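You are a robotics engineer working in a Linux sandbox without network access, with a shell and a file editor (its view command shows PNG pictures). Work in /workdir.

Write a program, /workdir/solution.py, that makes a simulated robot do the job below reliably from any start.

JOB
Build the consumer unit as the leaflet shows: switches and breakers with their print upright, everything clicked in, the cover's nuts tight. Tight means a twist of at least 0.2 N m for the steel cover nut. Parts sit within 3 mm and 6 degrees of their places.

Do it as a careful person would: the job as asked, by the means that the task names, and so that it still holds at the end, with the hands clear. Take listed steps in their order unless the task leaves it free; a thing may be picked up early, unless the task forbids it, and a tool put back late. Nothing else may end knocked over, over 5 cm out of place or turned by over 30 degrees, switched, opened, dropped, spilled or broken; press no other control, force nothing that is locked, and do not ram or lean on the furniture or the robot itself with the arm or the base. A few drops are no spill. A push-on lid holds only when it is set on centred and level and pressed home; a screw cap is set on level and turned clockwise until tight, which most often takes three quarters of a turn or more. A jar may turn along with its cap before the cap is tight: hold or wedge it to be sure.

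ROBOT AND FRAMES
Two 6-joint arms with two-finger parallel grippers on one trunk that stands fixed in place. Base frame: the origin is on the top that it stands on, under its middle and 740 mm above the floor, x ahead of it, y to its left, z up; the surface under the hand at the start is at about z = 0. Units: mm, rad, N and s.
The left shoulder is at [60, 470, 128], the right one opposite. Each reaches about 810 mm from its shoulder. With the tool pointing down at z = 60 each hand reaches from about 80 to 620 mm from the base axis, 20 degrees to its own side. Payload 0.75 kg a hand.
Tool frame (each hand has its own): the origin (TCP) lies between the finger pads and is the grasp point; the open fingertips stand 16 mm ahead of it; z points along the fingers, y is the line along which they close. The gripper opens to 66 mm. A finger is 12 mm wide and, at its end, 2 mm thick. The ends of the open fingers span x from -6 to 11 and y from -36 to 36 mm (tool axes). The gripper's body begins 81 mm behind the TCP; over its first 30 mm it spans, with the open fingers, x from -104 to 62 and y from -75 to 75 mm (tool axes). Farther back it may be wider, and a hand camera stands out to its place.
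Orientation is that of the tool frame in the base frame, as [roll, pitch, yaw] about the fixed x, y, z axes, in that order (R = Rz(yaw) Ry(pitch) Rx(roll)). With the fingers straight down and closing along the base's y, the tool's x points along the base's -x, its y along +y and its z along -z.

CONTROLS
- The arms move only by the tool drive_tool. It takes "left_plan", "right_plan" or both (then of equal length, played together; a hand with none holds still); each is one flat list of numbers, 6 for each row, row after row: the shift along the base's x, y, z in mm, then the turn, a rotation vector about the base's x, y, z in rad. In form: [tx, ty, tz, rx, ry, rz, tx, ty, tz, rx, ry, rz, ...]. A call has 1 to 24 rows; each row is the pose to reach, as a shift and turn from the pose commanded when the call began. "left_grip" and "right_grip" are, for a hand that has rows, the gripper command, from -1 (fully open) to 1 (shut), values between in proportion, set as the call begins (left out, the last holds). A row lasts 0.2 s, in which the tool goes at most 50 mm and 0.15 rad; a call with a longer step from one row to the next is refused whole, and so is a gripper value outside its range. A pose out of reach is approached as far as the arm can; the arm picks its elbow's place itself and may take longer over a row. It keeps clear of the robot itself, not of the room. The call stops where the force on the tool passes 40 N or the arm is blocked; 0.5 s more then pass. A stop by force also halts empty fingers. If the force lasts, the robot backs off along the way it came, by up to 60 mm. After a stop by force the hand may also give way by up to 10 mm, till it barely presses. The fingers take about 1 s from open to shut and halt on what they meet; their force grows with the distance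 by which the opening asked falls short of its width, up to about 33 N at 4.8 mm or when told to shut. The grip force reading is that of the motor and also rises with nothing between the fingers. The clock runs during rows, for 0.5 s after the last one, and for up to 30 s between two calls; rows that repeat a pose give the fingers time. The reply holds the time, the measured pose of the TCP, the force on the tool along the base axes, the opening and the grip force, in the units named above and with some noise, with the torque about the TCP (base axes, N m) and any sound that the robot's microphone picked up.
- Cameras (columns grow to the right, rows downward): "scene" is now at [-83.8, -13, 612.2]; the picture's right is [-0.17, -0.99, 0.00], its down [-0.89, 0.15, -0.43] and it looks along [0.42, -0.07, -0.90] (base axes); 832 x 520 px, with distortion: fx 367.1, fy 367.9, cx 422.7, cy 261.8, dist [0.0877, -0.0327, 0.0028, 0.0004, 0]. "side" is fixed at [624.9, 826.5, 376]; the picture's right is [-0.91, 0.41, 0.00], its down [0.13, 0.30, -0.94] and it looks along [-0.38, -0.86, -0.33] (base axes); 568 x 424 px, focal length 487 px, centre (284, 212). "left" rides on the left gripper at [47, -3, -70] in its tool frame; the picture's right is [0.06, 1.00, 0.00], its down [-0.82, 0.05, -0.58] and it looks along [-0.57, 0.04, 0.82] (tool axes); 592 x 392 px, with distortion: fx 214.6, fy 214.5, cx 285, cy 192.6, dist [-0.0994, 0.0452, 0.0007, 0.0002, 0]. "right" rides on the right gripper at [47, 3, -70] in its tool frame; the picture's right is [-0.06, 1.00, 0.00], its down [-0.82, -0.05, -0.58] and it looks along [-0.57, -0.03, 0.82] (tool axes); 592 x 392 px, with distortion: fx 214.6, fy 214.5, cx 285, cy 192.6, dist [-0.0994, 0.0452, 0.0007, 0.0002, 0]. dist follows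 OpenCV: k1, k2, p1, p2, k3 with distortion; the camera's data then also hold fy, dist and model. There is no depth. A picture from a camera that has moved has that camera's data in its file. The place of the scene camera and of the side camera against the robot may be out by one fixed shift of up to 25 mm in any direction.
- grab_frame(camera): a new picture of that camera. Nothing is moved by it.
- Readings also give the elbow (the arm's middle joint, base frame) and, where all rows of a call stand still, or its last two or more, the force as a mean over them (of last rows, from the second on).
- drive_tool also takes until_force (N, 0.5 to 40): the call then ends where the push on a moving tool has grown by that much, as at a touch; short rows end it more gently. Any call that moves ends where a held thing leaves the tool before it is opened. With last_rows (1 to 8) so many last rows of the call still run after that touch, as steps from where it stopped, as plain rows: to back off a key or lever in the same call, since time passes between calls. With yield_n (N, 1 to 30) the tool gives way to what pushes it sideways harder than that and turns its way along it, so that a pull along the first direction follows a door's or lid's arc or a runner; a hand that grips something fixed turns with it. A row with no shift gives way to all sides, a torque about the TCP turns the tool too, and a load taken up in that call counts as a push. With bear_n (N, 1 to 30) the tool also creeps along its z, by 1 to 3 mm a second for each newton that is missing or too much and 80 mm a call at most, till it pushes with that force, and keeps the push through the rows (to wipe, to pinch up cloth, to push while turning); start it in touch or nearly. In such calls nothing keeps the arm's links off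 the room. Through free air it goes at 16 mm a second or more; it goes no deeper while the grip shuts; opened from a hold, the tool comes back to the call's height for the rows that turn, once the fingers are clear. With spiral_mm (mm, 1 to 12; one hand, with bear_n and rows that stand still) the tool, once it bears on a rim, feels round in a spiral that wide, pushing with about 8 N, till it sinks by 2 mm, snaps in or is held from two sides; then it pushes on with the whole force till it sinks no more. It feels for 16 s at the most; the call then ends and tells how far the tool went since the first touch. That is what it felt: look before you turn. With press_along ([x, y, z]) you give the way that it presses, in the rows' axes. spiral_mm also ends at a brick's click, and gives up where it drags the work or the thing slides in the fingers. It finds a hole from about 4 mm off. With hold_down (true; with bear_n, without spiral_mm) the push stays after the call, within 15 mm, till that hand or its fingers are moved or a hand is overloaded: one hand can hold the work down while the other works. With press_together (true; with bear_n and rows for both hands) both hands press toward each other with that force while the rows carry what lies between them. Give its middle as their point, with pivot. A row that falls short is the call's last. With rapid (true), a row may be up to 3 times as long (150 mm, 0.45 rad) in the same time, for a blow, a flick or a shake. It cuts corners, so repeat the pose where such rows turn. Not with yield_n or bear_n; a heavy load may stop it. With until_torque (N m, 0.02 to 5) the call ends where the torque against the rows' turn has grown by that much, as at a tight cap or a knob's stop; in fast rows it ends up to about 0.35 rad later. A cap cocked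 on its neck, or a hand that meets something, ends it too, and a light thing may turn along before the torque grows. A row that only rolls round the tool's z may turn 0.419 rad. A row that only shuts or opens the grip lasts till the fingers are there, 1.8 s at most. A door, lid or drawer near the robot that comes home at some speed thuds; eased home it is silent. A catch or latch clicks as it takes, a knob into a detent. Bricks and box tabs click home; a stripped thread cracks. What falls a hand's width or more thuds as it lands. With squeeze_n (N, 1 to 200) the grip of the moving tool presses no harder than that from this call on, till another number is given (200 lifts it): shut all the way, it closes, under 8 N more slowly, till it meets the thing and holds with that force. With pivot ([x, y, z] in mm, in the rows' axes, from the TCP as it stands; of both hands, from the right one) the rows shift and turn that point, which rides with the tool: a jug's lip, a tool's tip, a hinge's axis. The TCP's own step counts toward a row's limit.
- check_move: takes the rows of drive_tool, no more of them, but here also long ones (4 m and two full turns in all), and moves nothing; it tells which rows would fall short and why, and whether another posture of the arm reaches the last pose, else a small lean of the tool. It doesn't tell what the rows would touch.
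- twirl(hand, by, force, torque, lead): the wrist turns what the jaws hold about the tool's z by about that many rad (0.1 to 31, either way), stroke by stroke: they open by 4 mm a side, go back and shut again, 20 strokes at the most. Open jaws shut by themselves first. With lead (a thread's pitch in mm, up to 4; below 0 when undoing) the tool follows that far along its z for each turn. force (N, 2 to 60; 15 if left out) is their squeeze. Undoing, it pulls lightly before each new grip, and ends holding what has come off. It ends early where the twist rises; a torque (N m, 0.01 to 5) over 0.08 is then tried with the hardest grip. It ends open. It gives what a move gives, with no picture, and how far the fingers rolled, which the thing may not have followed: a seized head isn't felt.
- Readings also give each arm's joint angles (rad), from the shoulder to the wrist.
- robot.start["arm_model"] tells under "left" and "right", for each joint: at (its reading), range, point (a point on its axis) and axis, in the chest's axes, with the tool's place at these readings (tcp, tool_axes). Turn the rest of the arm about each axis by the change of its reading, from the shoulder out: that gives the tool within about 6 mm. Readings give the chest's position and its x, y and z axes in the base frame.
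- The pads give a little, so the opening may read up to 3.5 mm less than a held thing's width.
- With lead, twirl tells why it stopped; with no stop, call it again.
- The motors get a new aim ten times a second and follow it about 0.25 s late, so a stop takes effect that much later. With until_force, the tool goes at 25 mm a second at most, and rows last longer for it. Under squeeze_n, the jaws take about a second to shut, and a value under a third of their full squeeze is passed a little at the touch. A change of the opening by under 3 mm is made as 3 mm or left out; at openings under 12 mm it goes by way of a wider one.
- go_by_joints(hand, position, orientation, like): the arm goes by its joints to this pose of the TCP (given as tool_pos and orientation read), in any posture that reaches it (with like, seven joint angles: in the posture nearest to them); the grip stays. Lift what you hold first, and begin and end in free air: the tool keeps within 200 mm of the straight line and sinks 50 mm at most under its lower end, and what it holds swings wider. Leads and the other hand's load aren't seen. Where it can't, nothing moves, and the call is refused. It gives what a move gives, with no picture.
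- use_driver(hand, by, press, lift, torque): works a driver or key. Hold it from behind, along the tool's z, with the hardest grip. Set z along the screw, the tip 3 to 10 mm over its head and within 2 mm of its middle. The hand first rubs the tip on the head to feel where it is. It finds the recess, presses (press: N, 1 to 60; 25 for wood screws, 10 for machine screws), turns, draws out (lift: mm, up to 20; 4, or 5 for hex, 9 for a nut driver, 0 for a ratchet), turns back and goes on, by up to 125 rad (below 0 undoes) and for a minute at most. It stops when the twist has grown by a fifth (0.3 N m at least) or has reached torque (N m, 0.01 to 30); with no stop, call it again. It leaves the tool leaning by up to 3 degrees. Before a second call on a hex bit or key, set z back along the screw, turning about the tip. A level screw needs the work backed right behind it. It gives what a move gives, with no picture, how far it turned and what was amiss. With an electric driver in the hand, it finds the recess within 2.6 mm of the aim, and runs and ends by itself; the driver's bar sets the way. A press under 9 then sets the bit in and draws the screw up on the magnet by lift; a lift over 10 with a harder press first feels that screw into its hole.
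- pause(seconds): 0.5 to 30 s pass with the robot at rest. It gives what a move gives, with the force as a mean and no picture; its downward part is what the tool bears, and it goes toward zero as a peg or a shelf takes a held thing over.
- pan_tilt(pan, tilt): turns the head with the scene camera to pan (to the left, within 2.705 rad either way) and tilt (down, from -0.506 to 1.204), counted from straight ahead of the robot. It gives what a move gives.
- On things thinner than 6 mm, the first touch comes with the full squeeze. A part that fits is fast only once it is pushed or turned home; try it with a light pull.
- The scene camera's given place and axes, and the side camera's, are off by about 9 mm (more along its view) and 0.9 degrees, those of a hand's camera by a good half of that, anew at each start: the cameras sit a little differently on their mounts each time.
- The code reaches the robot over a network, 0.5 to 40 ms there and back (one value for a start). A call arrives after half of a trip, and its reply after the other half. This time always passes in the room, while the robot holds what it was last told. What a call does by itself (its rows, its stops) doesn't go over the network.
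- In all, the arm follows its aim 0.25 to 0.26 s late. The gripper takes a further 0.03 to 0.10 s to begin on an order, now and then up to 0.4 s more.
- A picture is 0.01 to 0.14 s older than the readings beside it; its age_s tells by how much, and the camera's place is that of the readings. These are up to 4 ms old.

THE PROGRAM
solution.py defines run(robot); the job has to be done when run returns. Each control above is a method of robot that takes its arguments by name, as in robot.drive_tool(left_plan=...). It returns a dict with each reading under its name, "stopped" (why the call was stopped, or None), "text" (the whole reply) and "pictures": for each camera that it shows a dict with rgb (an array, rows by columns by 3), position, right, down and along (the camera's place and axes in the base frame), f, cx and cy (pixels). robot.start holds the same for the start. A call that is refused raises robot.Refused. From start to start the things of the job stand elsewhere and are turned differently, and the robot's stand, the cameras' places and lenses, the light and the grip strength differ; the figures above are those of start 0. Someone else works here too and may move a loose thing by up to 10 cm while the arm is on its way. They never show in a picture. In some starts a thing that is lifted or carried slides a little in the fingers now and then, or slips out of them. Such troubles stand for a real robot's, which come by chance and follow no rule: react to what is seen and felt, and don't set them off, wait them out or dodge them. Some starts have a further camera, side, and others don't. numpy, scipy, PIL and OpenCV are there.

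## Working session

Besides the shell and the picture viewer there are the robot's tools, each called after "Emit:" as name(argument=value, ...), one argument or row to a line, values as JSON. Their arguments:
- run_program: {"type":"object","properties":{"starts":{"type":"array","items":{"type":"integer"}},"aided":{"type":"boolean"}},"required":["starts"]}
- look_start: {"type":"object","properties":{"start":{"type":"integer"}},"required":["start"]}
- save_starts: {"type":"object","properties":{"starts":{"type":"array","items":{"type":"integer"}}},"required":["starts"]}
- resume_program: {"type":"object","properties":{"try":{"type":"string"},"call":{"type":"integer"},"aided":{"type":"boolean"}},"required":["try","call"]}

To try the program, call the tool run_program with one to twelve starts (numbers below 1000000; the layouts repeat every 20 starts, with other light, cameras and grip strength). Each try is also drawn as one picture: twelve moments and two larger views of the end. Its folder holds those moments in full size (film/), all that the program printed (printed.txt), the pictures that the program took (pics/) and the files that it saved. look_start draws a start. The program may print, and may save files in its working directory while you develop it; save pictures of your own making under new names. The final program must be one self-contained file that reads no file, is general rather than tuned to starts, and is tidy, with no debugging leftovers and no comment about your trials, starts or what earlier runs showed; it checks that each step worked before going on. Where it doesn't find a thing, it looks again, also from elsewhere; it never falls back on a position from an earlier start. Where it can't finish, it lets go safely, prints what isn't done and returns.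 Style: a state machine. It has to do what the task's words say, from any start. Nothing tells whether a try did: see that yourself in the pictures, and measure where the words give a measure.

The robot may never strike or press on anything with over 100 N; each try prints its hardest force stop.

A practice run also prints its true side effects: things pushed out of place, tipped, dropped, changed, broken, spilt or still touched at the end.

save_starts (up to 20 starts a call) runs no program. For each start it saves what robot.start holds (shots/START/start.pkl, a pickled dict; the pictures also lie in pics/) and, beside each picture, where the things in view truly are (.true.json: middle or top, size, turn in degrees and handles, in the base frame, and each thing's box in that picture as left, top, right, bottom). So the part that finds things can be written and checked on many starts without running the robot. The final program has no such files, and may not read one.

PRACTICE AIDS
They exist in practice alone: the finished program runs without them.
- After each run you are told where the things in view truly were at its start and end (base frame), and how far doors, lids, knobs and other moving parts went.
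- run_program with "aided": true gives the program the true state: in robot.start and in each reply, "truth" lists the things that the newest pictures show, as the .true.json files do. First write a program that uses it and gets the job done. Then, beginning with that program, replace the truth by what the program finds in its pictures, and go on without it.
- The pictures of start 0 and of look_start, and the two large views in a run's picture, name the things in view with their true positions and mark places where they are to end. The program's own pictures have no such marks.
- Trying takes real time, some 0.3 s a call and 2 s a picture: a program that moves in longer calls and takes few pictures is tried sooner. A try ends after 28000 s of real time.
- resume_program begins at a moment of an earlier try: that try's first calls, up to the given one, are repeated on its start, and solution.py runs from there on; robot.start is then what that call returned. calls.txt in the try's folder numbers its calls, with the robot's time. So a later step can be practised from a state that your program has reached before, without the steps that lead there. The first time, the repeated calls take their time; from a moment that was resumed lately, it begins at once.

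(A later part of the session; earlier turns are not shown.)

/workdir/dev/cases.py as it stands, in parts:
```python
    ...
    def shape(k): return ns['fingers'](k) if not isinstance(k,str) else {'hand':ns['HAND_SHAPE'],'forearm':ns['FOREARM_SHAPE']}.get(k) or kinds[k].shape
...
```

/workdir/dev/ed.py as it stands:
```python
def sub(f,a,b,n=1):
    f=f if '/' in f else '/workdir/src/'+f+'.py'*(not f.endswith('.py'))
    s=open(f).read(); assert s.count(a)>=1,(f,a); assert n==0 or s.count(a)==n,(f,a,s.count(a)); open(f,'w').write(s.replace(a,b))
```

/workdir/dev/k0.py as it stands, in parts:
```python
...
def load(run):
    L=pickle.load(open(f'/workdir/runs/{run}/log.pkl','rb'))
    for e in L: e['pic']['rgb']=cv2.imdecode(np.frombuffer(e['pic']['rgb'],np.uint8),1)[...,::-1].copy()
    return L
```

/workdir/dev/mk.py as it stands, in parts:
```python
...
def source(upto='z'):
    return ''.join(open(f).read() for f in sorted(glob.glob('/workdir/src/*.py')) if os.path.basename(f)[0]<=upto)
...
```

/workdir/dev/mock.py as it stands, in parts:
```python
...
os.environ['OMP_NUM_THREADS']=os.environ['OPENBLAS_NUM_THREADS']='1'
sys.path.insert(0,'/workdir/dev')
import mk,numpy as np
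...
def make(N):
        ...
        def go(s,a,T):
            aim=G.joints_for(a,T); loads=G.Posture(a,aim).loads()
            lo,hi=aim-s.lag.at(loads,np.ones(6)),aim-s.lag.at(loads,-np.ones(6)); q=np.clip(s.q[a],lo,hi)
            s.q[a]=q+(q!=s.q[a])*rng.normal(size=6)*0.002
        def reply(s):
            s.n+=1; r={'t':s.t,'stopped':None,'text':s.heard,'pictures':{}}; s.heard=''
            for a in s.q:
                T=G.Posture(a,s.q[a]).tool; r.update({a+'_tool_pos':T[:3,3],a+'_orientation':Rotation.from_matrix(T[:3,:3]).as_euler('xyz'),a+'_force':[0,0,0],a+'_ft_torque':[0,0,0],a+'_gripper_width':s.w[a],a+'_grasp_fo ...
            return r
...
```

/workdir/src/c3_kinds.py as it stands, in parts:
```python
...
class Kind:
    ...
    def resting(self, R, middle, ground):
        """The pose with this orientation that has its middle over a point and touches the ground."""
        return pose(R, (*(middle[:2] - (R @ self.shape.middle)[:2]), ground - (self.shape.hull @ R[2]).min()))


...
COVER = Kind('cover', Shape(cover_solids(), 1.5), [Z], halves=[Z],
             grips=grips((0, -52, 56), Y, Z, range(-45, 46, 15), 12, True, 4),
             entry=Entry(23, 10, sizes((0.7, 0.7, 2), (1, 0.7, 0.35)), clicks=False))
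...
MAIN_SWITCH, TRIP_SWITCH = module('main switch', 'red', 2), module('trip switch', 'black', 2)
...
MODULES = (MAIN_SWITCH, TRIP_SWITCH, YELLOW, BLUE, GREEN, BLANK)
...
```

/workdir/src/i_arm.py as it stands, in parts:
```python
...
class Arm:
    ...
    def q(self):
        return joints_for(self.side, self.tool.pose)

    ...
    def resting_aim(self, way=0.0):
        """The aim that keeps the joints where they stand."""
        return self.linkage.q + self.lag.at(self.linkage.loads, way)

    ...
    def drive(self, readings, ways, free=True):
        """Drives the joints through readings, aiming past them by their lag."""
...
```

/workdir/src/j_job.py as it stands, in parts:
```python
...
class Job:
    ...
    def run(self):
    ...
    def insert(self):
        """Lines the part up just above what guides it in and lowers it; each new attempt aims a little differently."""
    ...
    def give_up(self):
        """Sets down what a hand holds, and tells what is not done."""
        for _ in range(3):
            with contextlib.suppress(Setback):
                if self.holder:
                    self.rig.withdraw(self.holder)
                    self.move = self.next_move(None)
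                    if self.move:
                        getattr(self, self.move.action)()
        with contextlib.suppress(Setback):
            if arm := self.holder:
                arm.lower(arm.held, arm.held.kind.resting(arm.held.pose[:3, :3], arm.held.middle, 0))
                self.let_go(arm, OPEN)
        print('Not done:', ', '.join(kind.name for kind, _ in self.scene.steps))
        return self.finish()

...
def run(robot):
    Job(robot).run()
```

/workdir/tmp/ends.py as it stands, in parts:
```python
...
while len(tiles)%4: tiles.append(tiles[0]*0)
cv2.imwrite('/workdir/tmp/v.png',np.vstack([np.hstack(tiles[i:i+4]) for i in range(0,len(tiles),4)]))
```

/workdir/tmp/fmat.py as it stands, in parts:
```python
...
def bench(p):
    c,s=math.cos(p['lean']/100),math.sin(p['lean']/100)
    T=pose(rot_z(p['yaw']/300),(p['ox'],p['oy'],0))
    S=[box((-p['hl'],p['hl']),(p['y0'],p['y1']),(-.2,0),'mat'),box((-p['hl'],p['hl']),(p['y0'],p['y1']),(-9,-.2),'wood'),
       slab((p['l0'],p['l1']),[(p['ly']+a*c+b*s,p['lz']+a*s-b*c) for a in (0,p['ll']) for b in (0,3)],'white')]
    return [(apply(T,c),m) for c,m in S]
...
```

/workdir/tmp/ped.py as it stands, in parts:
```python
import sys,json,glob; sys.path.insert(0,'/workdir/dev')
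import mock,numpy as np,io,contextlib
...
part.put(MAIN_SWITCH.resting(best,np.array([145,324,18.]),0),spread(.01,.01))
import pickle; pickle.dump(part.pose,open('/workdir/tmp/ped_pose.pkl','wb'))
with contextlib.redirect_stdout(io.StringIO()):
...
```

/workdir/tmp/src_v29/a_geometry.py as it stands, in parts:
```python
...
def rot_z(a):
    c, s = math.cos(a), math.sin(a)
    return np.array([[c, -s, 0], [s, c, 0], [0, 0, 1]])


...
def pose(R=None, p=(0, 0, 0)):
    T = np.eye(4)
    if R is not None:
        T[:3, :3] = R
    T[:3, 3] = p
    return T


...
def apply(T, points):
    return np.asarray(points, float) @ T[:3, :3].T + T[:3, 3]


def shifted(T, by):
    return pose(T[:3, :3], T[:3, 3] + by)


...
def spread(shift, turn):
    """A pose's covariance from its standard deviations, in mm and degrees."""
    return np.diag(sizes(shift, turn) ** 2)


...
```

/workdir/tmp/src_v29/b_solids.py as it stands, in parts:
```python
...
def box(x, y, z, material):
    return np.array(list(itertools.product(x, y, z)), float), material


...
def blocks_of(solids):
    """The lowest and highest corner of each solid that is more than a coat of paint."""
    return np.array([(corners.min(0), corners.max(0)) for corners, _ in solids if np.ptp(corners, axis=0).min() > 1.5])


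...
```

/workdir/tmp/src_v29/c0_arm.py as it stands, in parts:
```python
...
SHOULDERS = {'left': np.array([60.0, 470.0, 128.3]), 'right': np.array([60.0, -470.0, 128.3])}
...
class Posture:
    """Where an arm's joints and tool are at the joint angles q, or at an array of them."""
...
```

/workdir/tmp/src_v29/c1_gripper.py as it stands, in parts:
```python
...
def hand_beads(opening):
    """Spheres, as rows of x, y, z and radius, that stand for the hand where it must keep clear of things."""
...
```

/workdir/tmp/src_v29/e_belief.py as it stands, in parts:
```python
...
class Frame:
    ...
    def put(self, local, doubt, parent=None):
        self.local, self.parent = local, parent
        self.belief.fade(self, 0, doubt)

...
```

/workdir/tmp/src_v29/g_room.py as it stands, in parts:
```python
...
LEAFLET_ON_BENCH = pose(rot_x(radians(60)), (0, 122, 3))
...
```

```bash
cd /workdir && export OMP_NUM_THREADS=1 OPENBLAS_NUM_THREADS=1 && sed -i 's/^import sys,json,glob;/import sys,json,glob,os,cv2;/' tmp/ped.py && timeout 200 python3 tmp/ped.py; grep -n -B3 -A45 "heard: pop" tmp/mock16.txt | grep -v roll | cut -c1-170 | tail -n 30; grep -n -A16 -- "-> pick.* w 0 " tmp/mock16.txt | cut -c1-170 | head -50
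```

```text
385 q [-0.19 -0.17  2.37 -0.43  1.44  2.55] upper 127 pedestal 137 plate 999 leeway 0.29 tcp [208.7 357.5  97.7]
388 q [ 0.16 -0.10  2.36 -0.48  1.56 -0.50] upper 127 pedestal 130 plate 999 leeway 0.54 tcp [223.7 402.8 103.9]
391 q [ 0.00 -0.03  2.58 -0.63  1.26 -0.46] upper 96 pedestal 95 plate 120 leeway 0.37 tcp [185.4 358.7  44.2]
ahead 10 q [-0.02 -0.01  2.60 -0.65  1.22 -0.44] upper 94 pedestal 92 plate 117 leeway 0.35 tcp [180.7 353.1  37.4]
ahead 20 q [-0.05  0.00  2.62 -0.68  1.18 -0.43] upper 93 pedestal 89 plate 113 leeway 0.33 tcp [176.0 347.5  30.5]
ahead 30 q [-0.08  0.02  2.64 -0.71  1.14 -0.42] upper 92 pedestal 86 plate 111 leeway 0.31 tcp [171.4 341.9  23.7]
heading -129.90758678954248
inspect 0 q [-0.20 -0.16  2.36 -0.38  1.43  2.57] upper 130 pedestal 139 plate 999 leeway 0.29 tcp [212.0 363.4  93.2]
inspect 1 q [-0.49  0.02  2.16 -0.27  1.51  2.74] upper 149 pedestal 187 plate 999 leeway 0.17 tcp [222.0 324.6  91.2]
inspect 2 q [-0.20 -0.16  2.36 -0.39  1.42  2.57] upper 129 pedestal 138 plate 999 leeway 0.30 tcp [210.3 363.1  91.0]
inspect 3 q [-0.49  0.01  2.16 -0.27  1.52  2.74] upper 149 pedestal 187 plate 999 leeway 0.17 tcp [221.4 324.8  93.2]
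pick 0 (44, 'q [-1.06 -0.25  2.55  0.00  0.84 -0.33] upper 136 pedestal 136 plate 186 leeway 0.40 tcp [161.3 289.1  33.7]')
pick 1 (44, 'q [-1.06 -0.25  2.55  0.00  0.84 -0.33] upper 136 pedestal 136 plate 186 leeway 0.40 tcp [161.3 289.1  33.7]')
pick 2 (44, 'q [-1.06 -0.25  2.55  0.00  0.84 -0.33] upper 136 pedestal 136 plate 186 leeway 0.40 tcp [161.3 289.1  33.7]')
pick 3 (44, 'q [-1.06 -0.25  2.55  0.00  0.84 -0.33] upper 136 pedestal 136 plate 186 leeway 0.40 tcp [161.3 289.1  33.7]')
pick 4 (44, 'q [-1.06 -0.25  2.55  0.00  0.84 -0.33] upper 136 pedestal 136 plate 186 leeway 0.40 tcp [161.3 289.1  33.7]')
pick 5 (44, 'q [-1.06 -0.25  2.55  0.00  0.84 -0.33] upper 136 pedestal 136 plate 186 leeway 0.40 tcp [161.3 289.1  33.7]')
514-   align [-0.1 0.4 1.0|-0.0 -0.2 -0.0] -> [-0.1 0.4 1.0|-0.0 -0.2 -0.0] 0 nudges
515-   align [0.3 0.3 -1.8|0.1 0.2 -0.0] -> [0.3 0.5 -0.1|0.1 0.2 -0.0] 1 nudges
516-   shut 25
517-== tighten  #477 t1017 nut
520-== regrip  #479 t1027 nut
521-   is_in True [-0.0 0.0 -0.0|0.0 -0.0 0.0] 
522-   is_in True [-0.0 0.0 -0.0|0.0 -0.0 0.0] 
523-   align [0.1 0.4 1.2|-0.0 -0.1 0.0] -> [0.1 0.4 1.2|-0.0 -0.1 0.0] 0 nudges
524-   align [0.0 0.4 -1.2|0.1 0.1 -0.0] -> [-0.1 0.5 -0.5|0.1 0.1 -0.0] 1 nudges
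525-   shut 25
526-== tighten  #486 t1038 nut
529-== release  #488 t1047 nut
530-== check  #490 t1050 nut
531-   is_in True [-0.0 0.0 -0.0|0.0 -0.0 0.0] 
532-== tick_off  #490 t1050 
533-   BUILT nut [0.0 0.0 0.0|0.0 0.0 0.0] 
534-== plan  #490 t1050 main switch
535-   -> pick left grip z [ 0.3  0.0 -1.0] w 0 tilt 15 at [412.8  39.2 113.5] tight 14.5 q [-47.0  35.0  61.0 -11.0  73.0  47.0]
536-== pick  #490 t1050 main switch
537-   align [-0.0 -0.2 0.5|0.1 -0.0 -0.2] -> [-0.0 -0.2 0.5|0.1 -0.0 -0.2] 0 nudges
538-   align [-0.2 0.3 -2.4|-0.0 -0.1 -0.2] -> [0.5 0.8 -0.0|-0.2 -0.1 0.0] 1 nudges
539-   shut -1
540-== press  #496 t1059 main switch
541-== release  #496 t1065 main switch
542-== check  #498 t1068 main switch
543-== tick_off  #498 t1068 
544-   BUILT main switch [0.0 0.0 0.0|0.0 0.0 0.0] 
545-== plan  #498 t1068 grommet
546-   -> pick left grip z [-0.5  0.0 -0.9] w 28 tilt 30 at [342.1  65.2  36.8] tight -3.5 q [-66.0  29.0  91.0  35.0  56.0  87.0]
547-   cpu 16.7
535:   -> pick left grip z [ 0.3  0.0 -1.0] w 0 tilt 15 at [412.8  39.2 113.5] tight 14.5 q [-47.0  35.0  61.0 -11.0  73.0  47.0]
536-== pick  #490 t1050 main switch
537-   align [-0.0 -0.2 0.5|0.1 -0.0 -0.2] -> [-0.0 -0.2 0.5|0.1 -0.0 -0.2] 0 nudges
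538-   align [-0.2 0.3 -2.4|-0.0 -0.1 -0.2] -> [0.5 0.8 -0.0|-0.2 -0.1 0.0] 1 nudges
539-   shut -1
540-== press  #496 t1059 main switch
541-== release  #496 t1065 main switch
542-== check  #498 t1068 main switch
543-== tick_off  #498 t1068 
544-   BUILT main switch [0.0 0.0 0.0|0.0 0.0 0.0] 
545-== plan  #498 t1068 grommet
546-   -> pick left grip z [-0.5  0.0 -0.9] w 28 tilt 30 at [342.1  65.2  36.8] tight -3.5 q [-66.0  29.0  91.0  35.0  56.0  87.0]
547-   cpu 16.7
548-== pick  #498 t1068 grommet
549-   align [-0.3 -0.1 0.1|0.0 0.0 0.1] -> [-0.3 -0.1 0.1|0.0 0.0 0.1] 0 nudges
550-   align [0.3 0.6 -3.2|-0.0 0.2 0.2] -> [-0.5 -0.1 0.3|0.3 0.4 0.0] 1 nudges
551-   shut 27
```

```bash
cd /workdir && export OMP_NUM_THREADS=1 OPENBLAS_NUM_THREADS=1 && cat > tmp/e31.py <<'E'
import sys; sys.path.insert(0,'dev')
from ed import sub
sub('i_arm','''                self.commanded, self.adrift = Posture(self.side, self.resting_aim()).tool, True
                return reply['stopped']
''','''                self.cast_off()
                return reply['stopped']
''')
sub('i_arm','''    def moor(self):
        """Settles what the arm was last told, if a stop has left that unclear."""
''','''    def cast_off(self):
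        """Takes the arm to be aimed at where it stands, until it is moored."""
        self.commanded, self.adrift = Posture(self.side, self.resting_aim()).tool, True

    def moor(self):
        """Settles what the arm was last told, if that has become unclear."""
''')
sub('i_arm','''                self.balked.append(readings[-1])
''','''                self.balked.append(readings[-1])
                self.cast_off()
''')
sub('i_arm','''    It is adrift after a stop, which leaves it unclear what it was last told. balked lists the joint angles
    that it has failed to reach in the step at hand.
''','''    It is adrift after a stop or a move that fell short, which leave it unclear what it was last told.
    balked lists the joint angles that it has failed to reach in the step at hand.
''')
sub('f_view','''    def reopen(self, part):
''','''    @property
    def covered(self):
        return any(part.kind is COVER for part in self.built)

    def reopen(self, part):
''')
sub('h_plan','any(part.kind is COVER for part in scene.built)','scene.covered')
sub('j_job','''        if rig.latches < len(latched) and self.reopened.total() < 6:
            self.part = min(latched, key=lambda part: 25 * self.reopened[part]
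''','''        in_reach = [part for part in latched if part.kind in MODULES or not scene.covered]
        if rig.latches < len(latched) and self.reopened.total() < 6:
            self.part = min(in_reach, key=lambda part: 25 * self.reopened[part]
''')
sub('g_room','''# The camera's post and the arms' pedestals; the post's round foot; the leaflet with its stand, in the leaflet's own frame.
''','''# The camera's post and the arms' pedestals; the post's round foot; the berth that the robot gives a pedestal by itself;
# the leaflet with its stand, in the leaflet's own frame.
''')
sub('g_room','''LEAFLET = blocks_of''','''BERTH = blocks_of([box((-95, 95), (-95, 95), (-130, 50), 'robot')])
LEAFLET = blocks_of''')
sub('g_room','''                                  (scene.bench.pose @ LEAFLET_ON_BENCH, LEAFLET, False)]
''','''                                  *((pose(None, shoulder), BERTH, True) for shoulder in SHOULDERS.values()),
                                  (scene.bench.pose @ LEAFLET_ON_BENCH, LEAFLET, False)]
''')
E
python3 tmp/e31.py && cat > tmp/ped2.py <<'E'
"""mock: main switch beside the pedestal; the robot silently drops the part of a move that comes too near to it"""
import sys,io,contextlib,pickle,os; sys.path.insert(0,'/workdir/dev'); os.environ['RECOVER']='1'
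import mock,numpy as np
for limit,turn,at in ((100,0,(145,324)),(140,0,(145,324)),(100,1.5,(160,345)),(100,3.1,(150,330)),(100,4.6,(150,330))):
    ns,G,job,R=mock.make(17); sc=job.scene
    part=next(p for p in sc.parts if p.kind is G.MAIN_SWITCH); T=pickle.load(open('/workdir/tmp/ped_pose.pkl','rb'))
    part.put(G.MAIN_SWITCH.resting(G.rot_z(turn)@T[:3,:3],np.array([*at,18.]),0),G.spread(.01,.01))
    sc.steps[:]=sc.steps[5:6]; drive=R.drive_tool
    def limited(**k):
        before=R.cmd['left']; q0=R.q['left']; r=drive(**k); b=G.hand_beads(66); pts=G.apply(R.cmd['left'],b[:,:3]); low=pts[:,2]-b[:,3]<150
        if low.any() and (np.linalg.norm(pts[low,:2]-(60,470),axis=1)-b[low,3]).min()<limit and np.linalg.norm(R.cmd['left'][:3,3]-before[:3,3])>5:
            R.cmd['left']=G.shifted(R.cmd['left'],-20*R.cmd['left'][:3,2]); R.go('left',R.cmd['left']); r=R.reply()
        return r
    R.drive_tool=limited; buf=io.StringIO()
    with contextlib.redirect_stdout(buf): job.run()
    print(limit,turn,at,'left',len(sc.steps),[l[:46] for l in buf.getvalue().splitlines() if l.startswith(('Setback','Not done'))],[' '.join(l.split()[1:3]) for l in buf.getvalue().splitlines() if l.startswith('   ->')],flush=True)
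E
(POP=1 timeout 200 python3 dev/mock.py 16 17 > tmp/m16.txt 2>&1 &  timeout 200 python3 tmp/ped2.py 2>&1 | cut -c1-600; wait); cat tmp/m16.txt | cut -c1-700; grep -A1 -- "^== plan.*\(switch\|module\|breaker\)" tmp/mock16.txt | tail -n 6 | cut -c1-170
```

```text
100 0 (145, 324) left 0 [] ['pick left', 'set_down left', 'pick left', 'set_down left', 'pick left', 'seat left']
140 0 (145, 324) left 0 ['Setback at 24 s: the left arm is held up', 'Setback at 47 s: the left arm is held up'] ['pick left', 'pick left']
100 1.5 (160, 345) left 0 [] ['pick left', 'set_down left', 'pick left', 'set_down left', 'pick left', 'seat left']
100 3.1 (150, 330) left 0 [] ['pick left', 'set_down left', 'pick left', 'seat left']
100 4.6 (150, 330) left 0 [] ['pick left', 'set_down left', 'pick left', 'seat left']
16 t1176 calls 553 pics 269 cpu 41  | grom pL15 SL0  | grom pL0 dL0 pR0 SR0  | busb pR1 SR0  | eart pR0 SR0  | neut pR17 hR51 SL15  | main  | main  | main pL0 dL0 pL30 dL60 pL0 SL0  | trip  | trip  | trip pL12 dL0 pL30 dL60 pR15 SR15  | yell pL0 dL0 pR15 SR15  | yell pL0 dL0 pR15 SR16  | blue pL0 dL0 pR15 SR16  | blue pL0 dL0 pR15 SR16  | gree pL0 dL0 pR15 SR15  | gree pL0 dL0 pR15 SR15  | blan pR0 SR1  | cove pR0 SR1  | nut pL13 SL0 pL15 pL15  | nut pR6 SR0 
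17 t977 calls 445 pics 226 cpu 27  | grom pL0 SL0  | grom pL20 SL20  | busb pR0 SR0  | eart pL33 hL74 SR14  | neut pR17 hR46 SL15  | main pL37 dL45 pL0 SL0  | trip pL0 dL0 pR30 dR60 pL15 SL15  | yell pL15 SL15  | yell pL14 SL15  | blue pL1 dL0 pR30 SR30  | blue pL0 dL0 pR15 SR15  | gree pL1 dL0 pR15 SR15  | gree pL0 dL0 pR15 SR15  | blan pR1 dR0 pR30 dR60 pR0 SR0  | cove pR15 SR15 <SKIP nut> <SKIP nut> 
--
== plan  #491 t1051 main switch
   -> pick left grip z [ 0.3  0.0 -1.0] w 0 tilt 15 at [412.8  39.2 113.5] tight 14.5 q [-47.0  35.0  61.0 -11.0  73.0  47.0]
--
== plan  #499 t1068 main switch
   -> pick left grip z [ 0.3  0.0 -1.0] w 0 tilt 15 at [412.8  39.2 113.5] tight 14.5 q [-47.0  35.0  61.0 -11.0  73.0  47.0]
```

```bash
cd /workdir && export OMP_NUM_THREADS=1 OPENBLAS_NUM_THREADS=1 && python3 -c "
import pickle; print([n for n,_ in pickle.load(open('tmp/scene17.pkl','rb'))].count('nut'))"; sed -e 's/for limit,turn,at in .*/for limit,turn,at in ((140,0,(145,324)),(150,0,(145,324))):/' -e 's/    R.drive_tool=limited;/    job.search=type("F",(),{"__name__":"search","__call__":lambda s: job.choose})(); R.drive_tool=limited;/' tmp/ped2.py > tmp/ped3.py; (timeout 280 python3 dev/mock.py 4 5 6 7 > tmp/ma.txt 2>&1 & (timeout 100 python3 tmp/ped3.py 2>&1 | cut -c1-700; timeout 200 python3 dev/mock.py 8 9 10 > tmp/mb.txt 2>&1); wait); cat tmp/ma.txt tmp/mb.txt | sed 's/ | [a-z ]\{4\}//g' | cut -c1-420
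```

```text
0
140 0 (145, 324) left 0 ['Setback at 24 s: the left arm is held up', 'Setback at 47 s: the left arm is held up', 'Setback at 64 s: the left arm is held up'] ['pick left', 'pick left', 'pick left', 'pick left', 'set_down left', 'pick left', 'set_down left', 'pick left', 'seat left']
150 0 (145, 324) left 0 ['Setback at 10 s: the left arm is held up', 'Setback at 13 s: the left arm is held up', 'Setback at 38 s: the left arm is held up', 'Setback at 69 s: the left arm is held up', 'Setback at 112 s: the left arm is held up'] ['pick left', 'pick left', 'pick left', 'set_down left', 'set_down left', 'pick left', 'set_down left', 'pick left', 'seat left']
4 t957 calls 439 pics 216 cpu 28  pL0 SL1  pL50 dL40 pL10 SL10  pL0 SL1  pL1 hL54 SR15  pR9 hR38 SL1  pL38 dL30 pR45 SR45  SR45 <SKIP trip switch>  pL0 SL0  pL1 SL0  pL1 SL0  pL15 SL15  pL15 SL15  pL14 SL15  pR0 dR0 pR30 dR60 pR0 SR0  pR15 SR16 pR0 dR0 pL0 SL0 pR1 SR1 
5 t1202 calls 551 pics 268 cpu 42  pL1 SL1  pL10 dL10 pR0 SR0  pR15 SR15  pL14 hL43 SR0  pR9 hR43 SL14  pL15 dL15 pL45 dL45 pR15 SR16  pL15 dL15 pR15 SR15  pL0 dL0 pR15 SR15  pR31 SR31  pL15 dL15 pR0 SR0  pL15 dL15 pR0 SR0  pL15 dL15 pR0 SR0  pL15 dL16 pR0 SR0  pR0 dR0 pR30 dR60 pR0 SR0  pR0 SR0 pR0 dR0 pL0 SL0 pR2 SR0 
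6 t1251 calls 569 pics 268 cpu 46  pL0 SL0  pL1 dL0 pR0 SR0  pR0 SR0  pL1 hL43 SR0  pR1 hR47 SL15  pR35 dR60 pR15 SR15  pL34 dL45 pR15 SR15  pL16 dL15 pR15 SR15  pL15 dL15 pR15 SR15  pL15 dL15 pR0 SR0  pL15 dL15 pR0 SR0  pL15 dL15 pR0 SR0  pL0 dL0 pR0 SR1  pR0 dR0 pR30 dR60 pR0 SR0  pR0 SR0 pR0 dR0 pL0 SL0 pR4 SR1 
7 t1055 calls 495 pics 246 cpu 34  pL2 SL1  pR10 SR10  pR0 SR0  pL1 hL54 SR15  pL1 dL0 pR30 hR36 SL0  pL46 dL44 pL0 SL0  pL0 SL0  pL15 SL15  pL15 SL15  pL15 SL15  pL0 dL0 pR15 SR15  pL0 dL0 pR15 SR15  pL0 dL0 pR15 SR15    pR0 dR0 pL30 dL59 pR0 SR0  pR15 SR15 pR0 dR0 pL0 SL0 pR0 SR0 
8 t1218 calls 558 pics 261 cpu 39  pL0 SL0  pL19 dL21 pL40 dL50 pR0 SR0  pL5 hL42 SR15  pL0 hL54 SR16  pR15 hR46 SL15  pL45 dL46 pL0 SL0  pL15 SL15  pL15 dL15 pR15 SR15  pL15 dL15 pR15 SR15  pL15 dL15 pR15 SR15  pL15 dL15 pR15 SR15  pL15 dL15 pR0 SR0  pL0 dL0 pR0 SR0  pR0 SR1  pR0 SR0 pR0 dR0 pL0 SL0 pR0 SR0 
9 t1240 calls 567 pics 268 cpu 39  pL50 dL40 pL0 SL0  pL1 dL0 pR0 SR0  pR2 SR0  pL15 hL46 SR0  pL0 hL42 SR30  pL31 dL59 pL15 SL15  pL40 dL59 pR15 SR15  pL1 dL0 pR15 SR15  pL0 dL0 pR15 SR15  pL0 dL0 pR15 SR15  pL0 dL0 pR0 SR0  pL0 dL0 pR0 SR0  pL0 dL0 pR0 SR0  pR0 dR0 pR30 dR60 pR0 SR0  pR0 SR0 pL0 SL0 pR0 SR0 
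10 t1119 calls 520 pics 259 cpu 38    pL13 dL10 pL42 dL50 pL0 SL0  pL20 SL20  pL3 SL0  pL3 hL42 SR16  pL5 hL43 dR0 pL0 SL0  pL0 dL0 pR30 dR60 pL0 SL0  pL1 dL0 pL45 dL45 pL0 SL0  pL0 SL0  pL15 SL15  pL15 SL15  pL15 SL15  pL0 dL0 pR15 SR15  pL0 dL0 pR15 SR15  pR15 SR16  pR15 SR15 pR1 dR0 pL0 SL0 pR0 SR0 
```

```bash
cd /workdir && python3 -c "
import pickle; print('trip switches in mock scene 4:',[n for n,_ in pickle.load(open('tmp/scene4.pkl','rb'))].count('trip switch'))"; python3 -c "import sys; sys.path.insert(0,'dev'); import mk; open('solution.py','w').write(mk.source())" && cp solution.py tmp/solution_v30.py && rm -rf tmp/src_v30 && cp -r src tmp/src_v30 && python3 -m py_compile solution.py && diff tmp/solution_v29.py solution.py | grep '^>' | cut -c1-150
```

```text
trip switches in mock scene 4: 0
> # With the cover on, a module is pressed with the shut fingertips on its top, well away from its lever.
> POKES = grips((0, 10, 68), Y, Z, range(-30, 31, 15), 0, True, 5)
>     @property
>     def covered(self):
>         return any(part.kind is COVER for part in self.built)
> 
> # The camera's post and the arms' pedestals; the post's round foot; the berth that the robot gives a pedestal by itself;
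> # the leaflet with its stand, in the leaflet's own frame.
> BERTH = blocks_of([box((-95, 95), (-95, 95), (-130, 50), 'robot')])
>                                   *((pose(None, shoulder), BERTH, True) for shoulder in SHOULDERS.values()),
> def strain(arm, tools, floor):
>     """What poses of the tool cost an arm, with no regard to things in the way; infinite if it can't take them.
> 
>     They cost more near joint angles that it has failed to reach more than once.
>     """
>     q = joints_for(arm.side, tools[likely])
>     failures = np.maximum(0, 1 - norm(q[:, None] - np.reshape(arm.balked, (-1, 6)), axis=2) / 1.4).sum(1)
>                             + 8 * np.maximum(0, 0.25 - room) ** 2 + 2 * (tilt > 1.1) * (lowest[likely] < 70)
>                             + 8 * np.maximum(0, failures - 1), np.inf)
>             moves.append((strain(arm, tool[None], 0)[0] - gap / 5,
>         own = POKES if kind in MODULES and scene.covered else kind.grips
>         self.grips = own + ([holder.actual_grip()] if holder else [])
>         self.spare = np.array([9] * len(own) + [3] * bool(holder))
>         return np.vstack([strain(arm, tools, ground + self.spare[:, None]) for arm in self.arms])
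>     It is adrift after a stop or a move that fell short, which leave it unclear what it was last told.
>     balked lists the joint angles that it has failed to reach in the step at hand.
>         self.rig, self.side, self.lag, self.balked = rig, side, Lag(), []
>                 self.cast_off()
>     def cast_off(self):
>         """Takes the arm to be aimed at where it stands, until it is moored."""
>         self.commanded, self.adrift = Posture(self.side, self.resting_aim()).tool, True
> 
>         """Settles what the arm was last told, if that has become unclear."""
>                 self.balked.append(readings[-1])
>                 self.cast_off()
>             costs = strain(arm, tools, MAT_TOP) + 0.15 * norm(q - arm.q, axis=1)
>         for arm in rig.arms:
>             arm.balked.clear()
>         in_reach = [part for part in latched if part.kind in MODULES or not scene.covered]
>             self.part = min(in_reach, key=lambda part: 25 * self.reopened[part]
```

Emit:
run_program(
  starts=[263,264,265,266],
)

```text
start 263: the program ran to its end; ended at 1590 s after 1077 calls; force stops 0; side effects: none; picture: runs/033_start263/film.png
truly, at the start (base frame, mm): consumer unit base middle [419.0, -64.0, 52.0], turned -91.0 degrees; orange busbar middle [215.0, -228.0, 16.0], turned 39.0 degrees; white front cover middle [410.0, -366.0, 43.0], turned 95.0 degrees; cable grommet middle [542.0, 242.0, 20.0], turned 4.0 degrees; cable grommet middle [306.0, 355.0, 20.0], turned 89.0 degrees; blue neutral bar middle [207.0, -30.0, 14.0], turned 30.0 degrees; green earth bar middle [230.0, 73.0, 15.0], turned 166.0 degrees; red main switch middle [205.0, 229.0, 25.0], turned 177.0 degrees; black trip switch middle [241.0, 326.0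, 27.0], turned -174.0 degrees; yellow breaker middle [373.0, 227.0, 46.0], turned -91.0 degrees; yellow breaker middle [371.0, 127.0, 46.0], turned -91.0 degrees; blue breaker middle [374.0, 327.0, 46.0], turned -91.0 degrees; blue breaker middle [372.0, 177.0, 46.0], turned -91.0 degrees; green breaker middle [373.0, 277.0, 46.0], turned -91.0 degrees; green breaker middle [497.0, 180.0, 46.0], turned -91.0 degrees; grey blanking module middle [220.0, -108.0, 18.0], turned 175.0 degrees
truly, at the end (base frame, mm): consumer unit base middle [418.0, -63.0, 52.0], turned -91.0 degrees; orange busbar middle [376.0, -79.0, 20.0], turned 89.0 degrees; white front cover middle [417.0, -64.0, 59.0], turned -91.0 degrees; cable grommet middle [367.0, 45.0, 25.0], turned 89.0 degrees; blue neutral bar middle [475.0, -9.0, 26.0], turned -91.0 degrees; green earth bar middle [473.0, -119.0, 26.0], turned -91.0 degrees; red main switch middle [419.0, 18.0, 65.0], turned -90.0 degrees; black trip switch middle [419.0, -18.0, 65.0], turned -90.0 degrees; yellow breaker middle [418.0, -45.0, 65.0], turned -90.0 degrees; yellow breaker middle [418.0, -63.0, 65.0], turned -91.0 degrees; blue breaker middle [418.0, -81.0, 65.0], turned -91.0 degrees; blue breaker middle [418.0, -99.0, 65.0], turned -91.0 degrees; green breaker middle [417.0, -117.0, 65.0], turned -91.0 degrees; green breaker middle [417.0, -135.0, 65.0], turned -91.0 degrees; grey blanking module middle [417.0, -153.0, 61.0], turned -92.0 degrees; steel cover nut middle [419.0, 59.0, 84.0], turned 133.0 degrees
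Setback at 105 s: the grommet is not where it was
Setback at 1358 s: the fingers have slipped off the nut

start 264: the program ran to its end; ended at 1628 s after 1068 calls; force stops 2, the hardest at 40 N; side effects: none; picture: runs/033_start264/film.png
truly, at the start (base frame, mm): consumer unit base middle [363.0, 52.0, 52.0], turned -91.0 degrees; orange busbar middle [222.0, -36.0, 16.0], turned -91.0 degrees; white front cover middle [360.0, -348.0, 43.0], turned -104.0 degrees; cable grommet middle [190.0, 225.0, 20.0], turned 33.0 degrees; cable grommet middle [137.0, 165.0, 14.0], turned -83.0 degrees; blue neutral bar middle [151.0, -21.0, 14.0], turned 44.0 degrees; green earth bar middle [168.0, 63.0, 15.0], turned 175.0 degrees; red main switch middle [505.0, 491.0, 25.0], turned 89.0 degrees; black trip switch middle [422.0, 482.0, 27.0], turned 87.0 degrees; yellow breaker middle [317.0, 342.0, 46.0], turned -91.0 degrees; yellow breaker middle [316.0, 242.0, 46.0], turned -91.0 degrees; blue breaker middle [318.0, 442.0, 46.0], turned -91.0 degrees; blue breaker middle [316.0, 292.0, 46.0], turned -91.0 degrees; green breaker middle [318.0, 392.0, 46.0], turned -91.0 degrees; green breaker middle [441.0, 296.0, 46.0], turned -91.0 degrees; grey blanking module middle [393.0, -150.0, 18.0], turned -110.0 degrees
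truly, at the end (base frame, mm): consumer unit base middle [363.0, 52.0, 52.0], turned -91.0 degrees; orange busbar middle [320.0, 37.0, 20.0], turned -91.0 degrees; white front cover middle [362.0, 51.0, 59.0], turned 89.0 degrees; cable grommet middle [312.0, 161.0, 25.0], turned 63.0 degrees; cable grommet middle [309.0, -55.0, 25.0], turned 19.0 degrees; blue neutral bar middle [419.0, 106.0, 26.0], turned 89.0 degrees; green earth bar middle [418.0, -4.0, 26.0], turned 89.0 degrees; red main switch middle [364.0, 133.0, 65.0], turned -90.0 degrees; black trip switch middle [363.0, 97.0, 65.0], turned -89.0 degrees; yellow breaker middle [363.0, 70.0, 65.0], turned -90.0 degrees; yellow breaker middle [363.0, 52.0, 65.0], turned -91.0 degrees; blue breaker middle [362.0, 34.0, 65.0], turned -91.0 degrees; blue breaker middle [362.0, 16.0, 65.0], turned -91.0 degrees; green breaker middle [362.0, -2.0, 65.0], turned -91.0 degrees; green breaker middle [362.0, -20.0, 65.0], turned -91.0 degrees; grey blanking module middle [361.0, -38.0, 61.0], turned -91.0 degrees
Setback at 564 s: the right arm stopped: stopped in row 13 (right hand): the held thing left the tool; the commanded pose is now the measured one
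Setback at 665 s: the trip switch is not home
Setback at 1366 s: the right arm stopped: stopped in row 7 (right hand): the held thing left the tool; the commanded pose is now the measured one

start 265: the program ran to its end; ended at 1593 s after 1051 calls; force stops 0; side effects: none; picture: runs/033_start265/film.png
truly, at the start (base frame, mm): consumer unit base middle [390.0, -67.0, 52.0], turned -88.0 degrees; orange busbar middle [243.0, 131.0, 16.0], turned 91.0 degrees; white front cover middle [350.0, -480.0, 43.0], turned -170.0 degrees; cable grommet middle [196.0, 347.0, 20.0], turned 131.0 degrees; cable grommet middle [396.0, 338.0, 20.0], turned 165.0 degrees; blue neutral bar middle [195.0, -207.0, 15.0], turned -16.0 degrees; green earth bar middle [199.0, 15.0, 15.0], turned -115.0 degrees; red main switch middle [475.0, 348.0, 27.0], turned 121.0 degrees; black trip switch middle [453.0, 241.0, 46.0], turned -88.0 degrees; yellow breaker middle [329.0, 221.0, 46.0], turned -88.0 degrees; yellow breaker middle [333.0, 121.0, 46.0], turned -88.0 degrees; blue breaker middle [325.0, 321.0, 46.0], turned -88.0 degrees; blue breaker middle [331.0, 171.0, 46.0], turned -88.0 degrees; green breaker middle [327.0, 271.0, 46.0], turned -88.0 degrees; green breaker middle [455.0, 181.0, 46.0], turned -88.0 degrees; grey blanking module middle [480.0, -269.0, 18.0], turned -164.0 degrees
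truly, at the end (base frame, mm): consumer unit base middle [389.0, -67.0, 52.0], turned -88.0 degrees; orange busbar middle [348.0, -84.0, 20.0], turned -88.0 degrees; white front cover middle [388.0, -67.0, 59.0], turned 92.0 degrees; cable grommet middle [333.0, 39.0, 25.0], turned 91.0 degrees; cable grommet middle [341.0, -176.0, 25.0], turned 145.0 degrees; blue neutral bar middle [443.0, -9.0, 26.0], turned 92.0 degrees; green earth bar middle [447.0, -119.0, 26.0], turned -88.0 degrees; red main switch middle [386.0, 14.0, 65.0], turned -88.0 degrees; black trip switch middle [388.0, -22.0, 65.0], turned -88.0 degrees; yellow breaker middle [389.0, -49.0, 65.0], turned -88.0 degrees; yellow breaker middle [389.0, -67.0, 65.0], turned -88.0 degrees; blue breaker middle [390.0, -85.0, 65.0], turned -88.0 degrees; blue breaker middle [391.0, -103.0, 65.0], turned -88.0 degrees; green breaker middle [391.0, -121.0, 65.0], turned -88.0 degrees; green breaker middle [392.0, -139.0, 65.0], turned -88.0 degrees; grey blanking module middle [393.0, -157.0, 61.0], turned -88.0 degrees

start 266: the program ran to its end; ended at 1757 s after 1146 calls; force stops 0; side effects: none; picture: runs/033_start266/film.png
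truly, at the start (base frame, mm): consumer unit base middle [405.0, -58.0, 52.0], turned -90.0 degrees; orange busbar middle [271.0, -196.0, 16.0], turned -93.0 degrees; white front cover middle [407.0, -418.0, 43.0], turned 177.0 degrees; cable grommet middle [218.0, 288.0, 20.0], turned 21.0 degrees; cable grommet middle [479.0, 326.0, 20.0], turned 77.0 degrees; blue neutral bar middle [203.0, -74.0, 15.0], turned 91.0 degrees; green earth bar middle [195.0, 67.0, 14.0], turned 5.0 degrees; red main switch middle [177.0, 142.0, 23.0], turned 180.0 degrees; black trip switch middle [483.0, 385.0, 25.0], turned 87.0 degrees; yellow breaker middle [358.0, 233.0, 46.0], turned -90.0 degrees; yellow breaker middle [357.0, 133.0, 46.0], turned -90.0 degrees; blue breaker middle [359.0, 333.0, 46.0], turned -90.0 degrees; blue breaker middle [357.0, 183.0, 46.0], turned -90.0 degrees; green breaker middle [358.0, 283.0, 46.0], turned -90.0 degrees; green breaker middle [482.0, 187.0, 46.0], turned -90.0 degrees; grey blanking module middle [390.0, -273.0, 18.0], turned 21.0 degrees
truly, at the end (base frame, mm): consumer unit base middle [405.0, -58.0, 52.0], turned -90.0 degrees; orange busbar middle [363.0, -73.0, 20.0], turned -90.0 degrees; white front cover middle [403.0, -58.0, 59.0], turned -90.0 degrees; cable grommet middle [352.0, -165.0, 25.0], turned -29.0 degrees; cable grommet middle [354.0, 51.0, 25.0], turned -8.0 degrees; blue neutral bar middle [461.0, -3.0, 26.0], turned -91.0 degrees; green earth bar middle [460.0, -113.0, 26.0], turned -91.0 degrees; red main switch middle [405.0, 23.0, 65.0], turned -90.0 degrees; black trip switch middle [405.0, -13.0, 65.0], turned -90.0 degrees; yellow breaker middle [405.0, -40.0, 65.0], turned -90.0 degrees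; yellow breaker middle [405.0, -58.0, 65.0], turned -91.0 degrees; blue breaker middle [405.0, -76.0, 65.0], turned -91.0 degrees; blue breaker middle [404.0, -94.0, 65.0], turned -91.0 degrees; green breaker middle [404.0, -112.0, 65.0], turned -91.0 degrees; green breaker middle [404.0, -130.0, 65.0], turned -91.0 degrees; grey blanking module middle [404.0, -148.0, 61.0], turned 89.0 degrees
Setback at 47 s: the left arm stopped: stopped in row 12 (left hand): the held thing left the tool; the commanded pose is now the measured one
Setback at 479 s: the left arm stopped: stopped in row 10 (left hand): the held thing left the tool; the commanded pose is now the measured one
Setback at 561 s: the trip switch does not come down
```

```bash
cd /workdir && cat tmp/ends.py; cat > tmp/ends2.py <<'E'
import sys,glob,cv2,numpy as np
sys.path.insert(0,'/workdir/dev')
tiles=[]
for a in sys.argv[1:]:
    for d in sorted(glob.glob(f'runs/{a}*')):
        im=cv2.imread(sorted(glob.glob(d+'/film/*.png'))[-1]); h,w=im.shape[:2]
        c=cv2.resize(im[int(h*.25):int(h*.58),int(w*.33):int(w*.73)],(400,206),interpolation=cv2.INTER_CUBIC)
        cv2.putText(c,d[-3:],(4,16),0,.55,(0,255,255),2); tiles.append(c)
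while len(tiles)%4: tiles.append(0*tiles[0])
cv2.imwrite('tmp/v.png',np.vstack([np.hstack(tiles[i:i+4]) for i in range(0,len(tiles),4)]))
E
python3 tmp/ends2.py 032 033
```

```text
"""ends.py RUN: crops of the last film frame round the unit"""
import sys,glob,cv2,numpy as np
tiles=[]
for d in sorted(glob.glob(f'/workdir/runs/{sys.argv[1]}_start*')):
    im=cv2.imread(sorted(glob.glob(d+'/film/*'))[-1])
    c=cv2.resize(im[90:230,220:420],None,fx=2,fy=2,interpolation=cv2.INTER_CUBIC)
    cv2.putText(c,d.split('start')[1],(4,20),0,.7,(0,255,255),2); tiles.append(c)
while len(tiles)%4: tiles.append(tiles[0]*0)
cv2.imwrite('/workdir/tmp/v.png',np.vstack([np.hstack(tiles[i:i+4]) for i in range(0,len(tiles),4)]))
```

View /workdir/tmp/v.png

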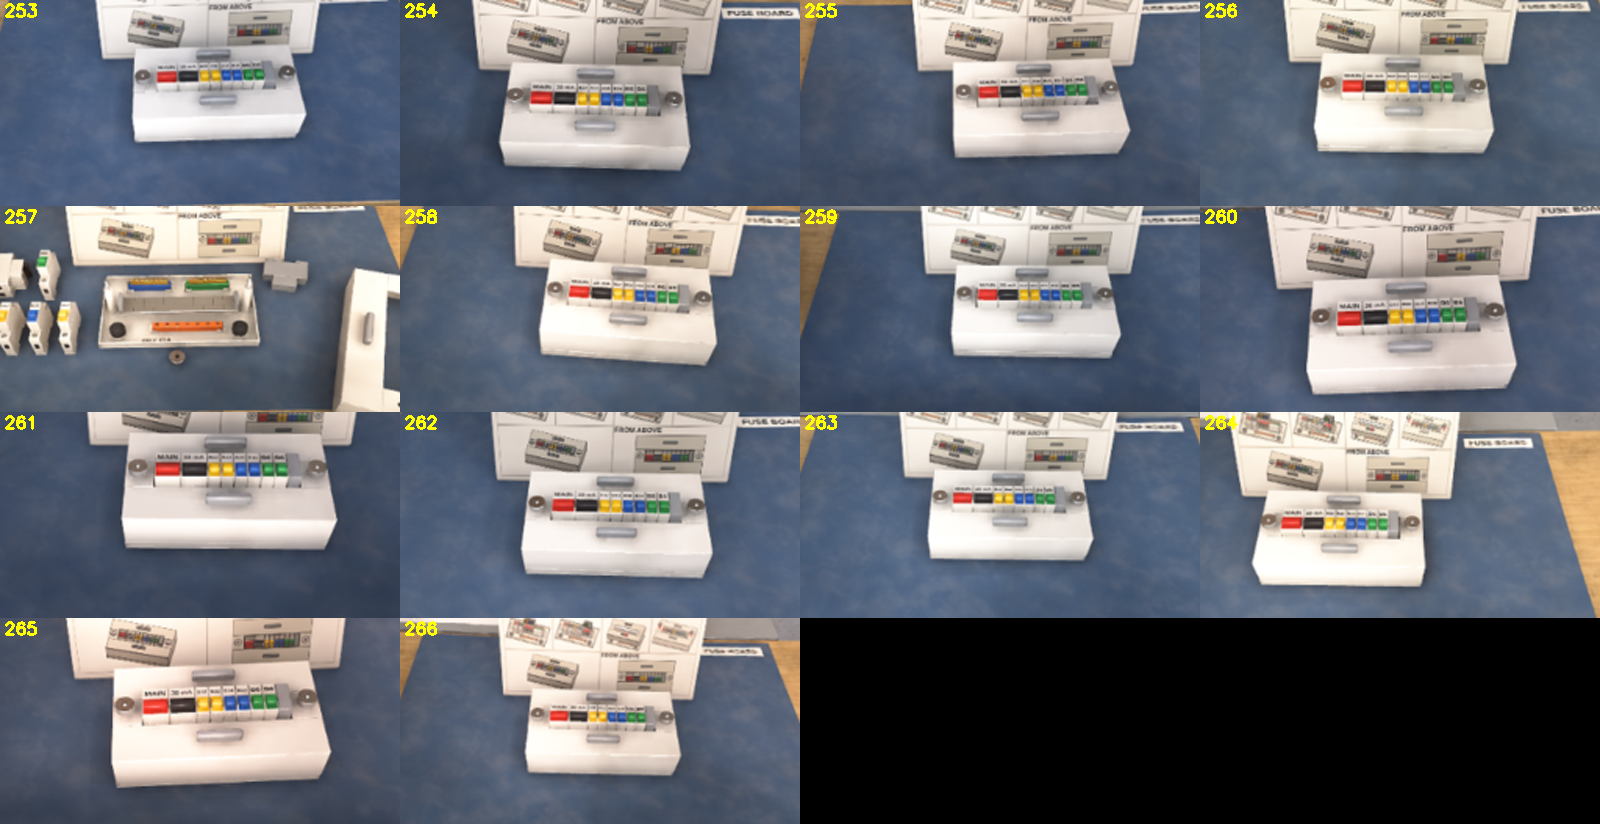

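```bash
cd /workdir && cmp solution.py tmp/solution_v30.py && echo "same as tested"; grep -nE "open\(|pickle|truth|imwrite|/workdir|TODO" solution.py | head; grep -n "print(" solution.py; python3 - <<'E'
import glob,cv2,numpy as np
t=[]
for d in ('runs/032_start261','runs/033_start263'):
    p=sorted(glob.glob(d+'/pics/*_scene.png'),key=lambda s:int(s.split('/')[-1].split('_')[0]))
    row=[]
    for f in (0.45,0.65,0.8):
        im=cv2.imread(p[int(len(p)*f)]); h,w=im.shape[:2]
        c=cv2.resize(im[int(h*.22):int(h*.58),int(w*.33):int(w*.73)],(520,292),interpolation=cv2.INTER_CUBIC); cv2.putText(c,d[-3:],(4,18),0,.6,(0,255,255),2); row.append(c)
    t.append(np.hstack(row))
cv2.imwrite('tmp/v.png',np.vstack(t))
E
```

```text
same as tested
1225:    def reopen(self, part):
2773:            scene.reopen(self.part)
2289:                print(f'Setback at {self.rig.time:.0f} s: {setback}')
2812:        print('Not done:', ', '.join(kind.name for kind, _ in self.scene.steps))
2817:            print('Not done: a part has come out of its latch')
```

View /workdir/tmp/v.png

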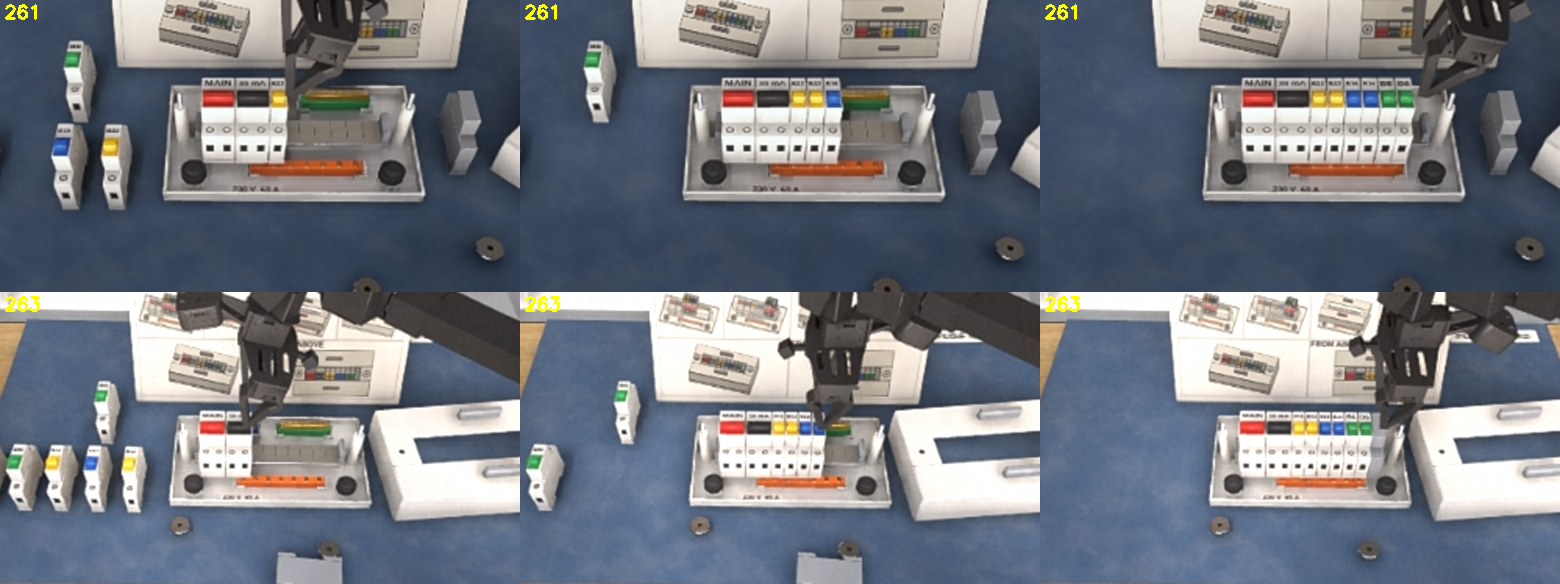

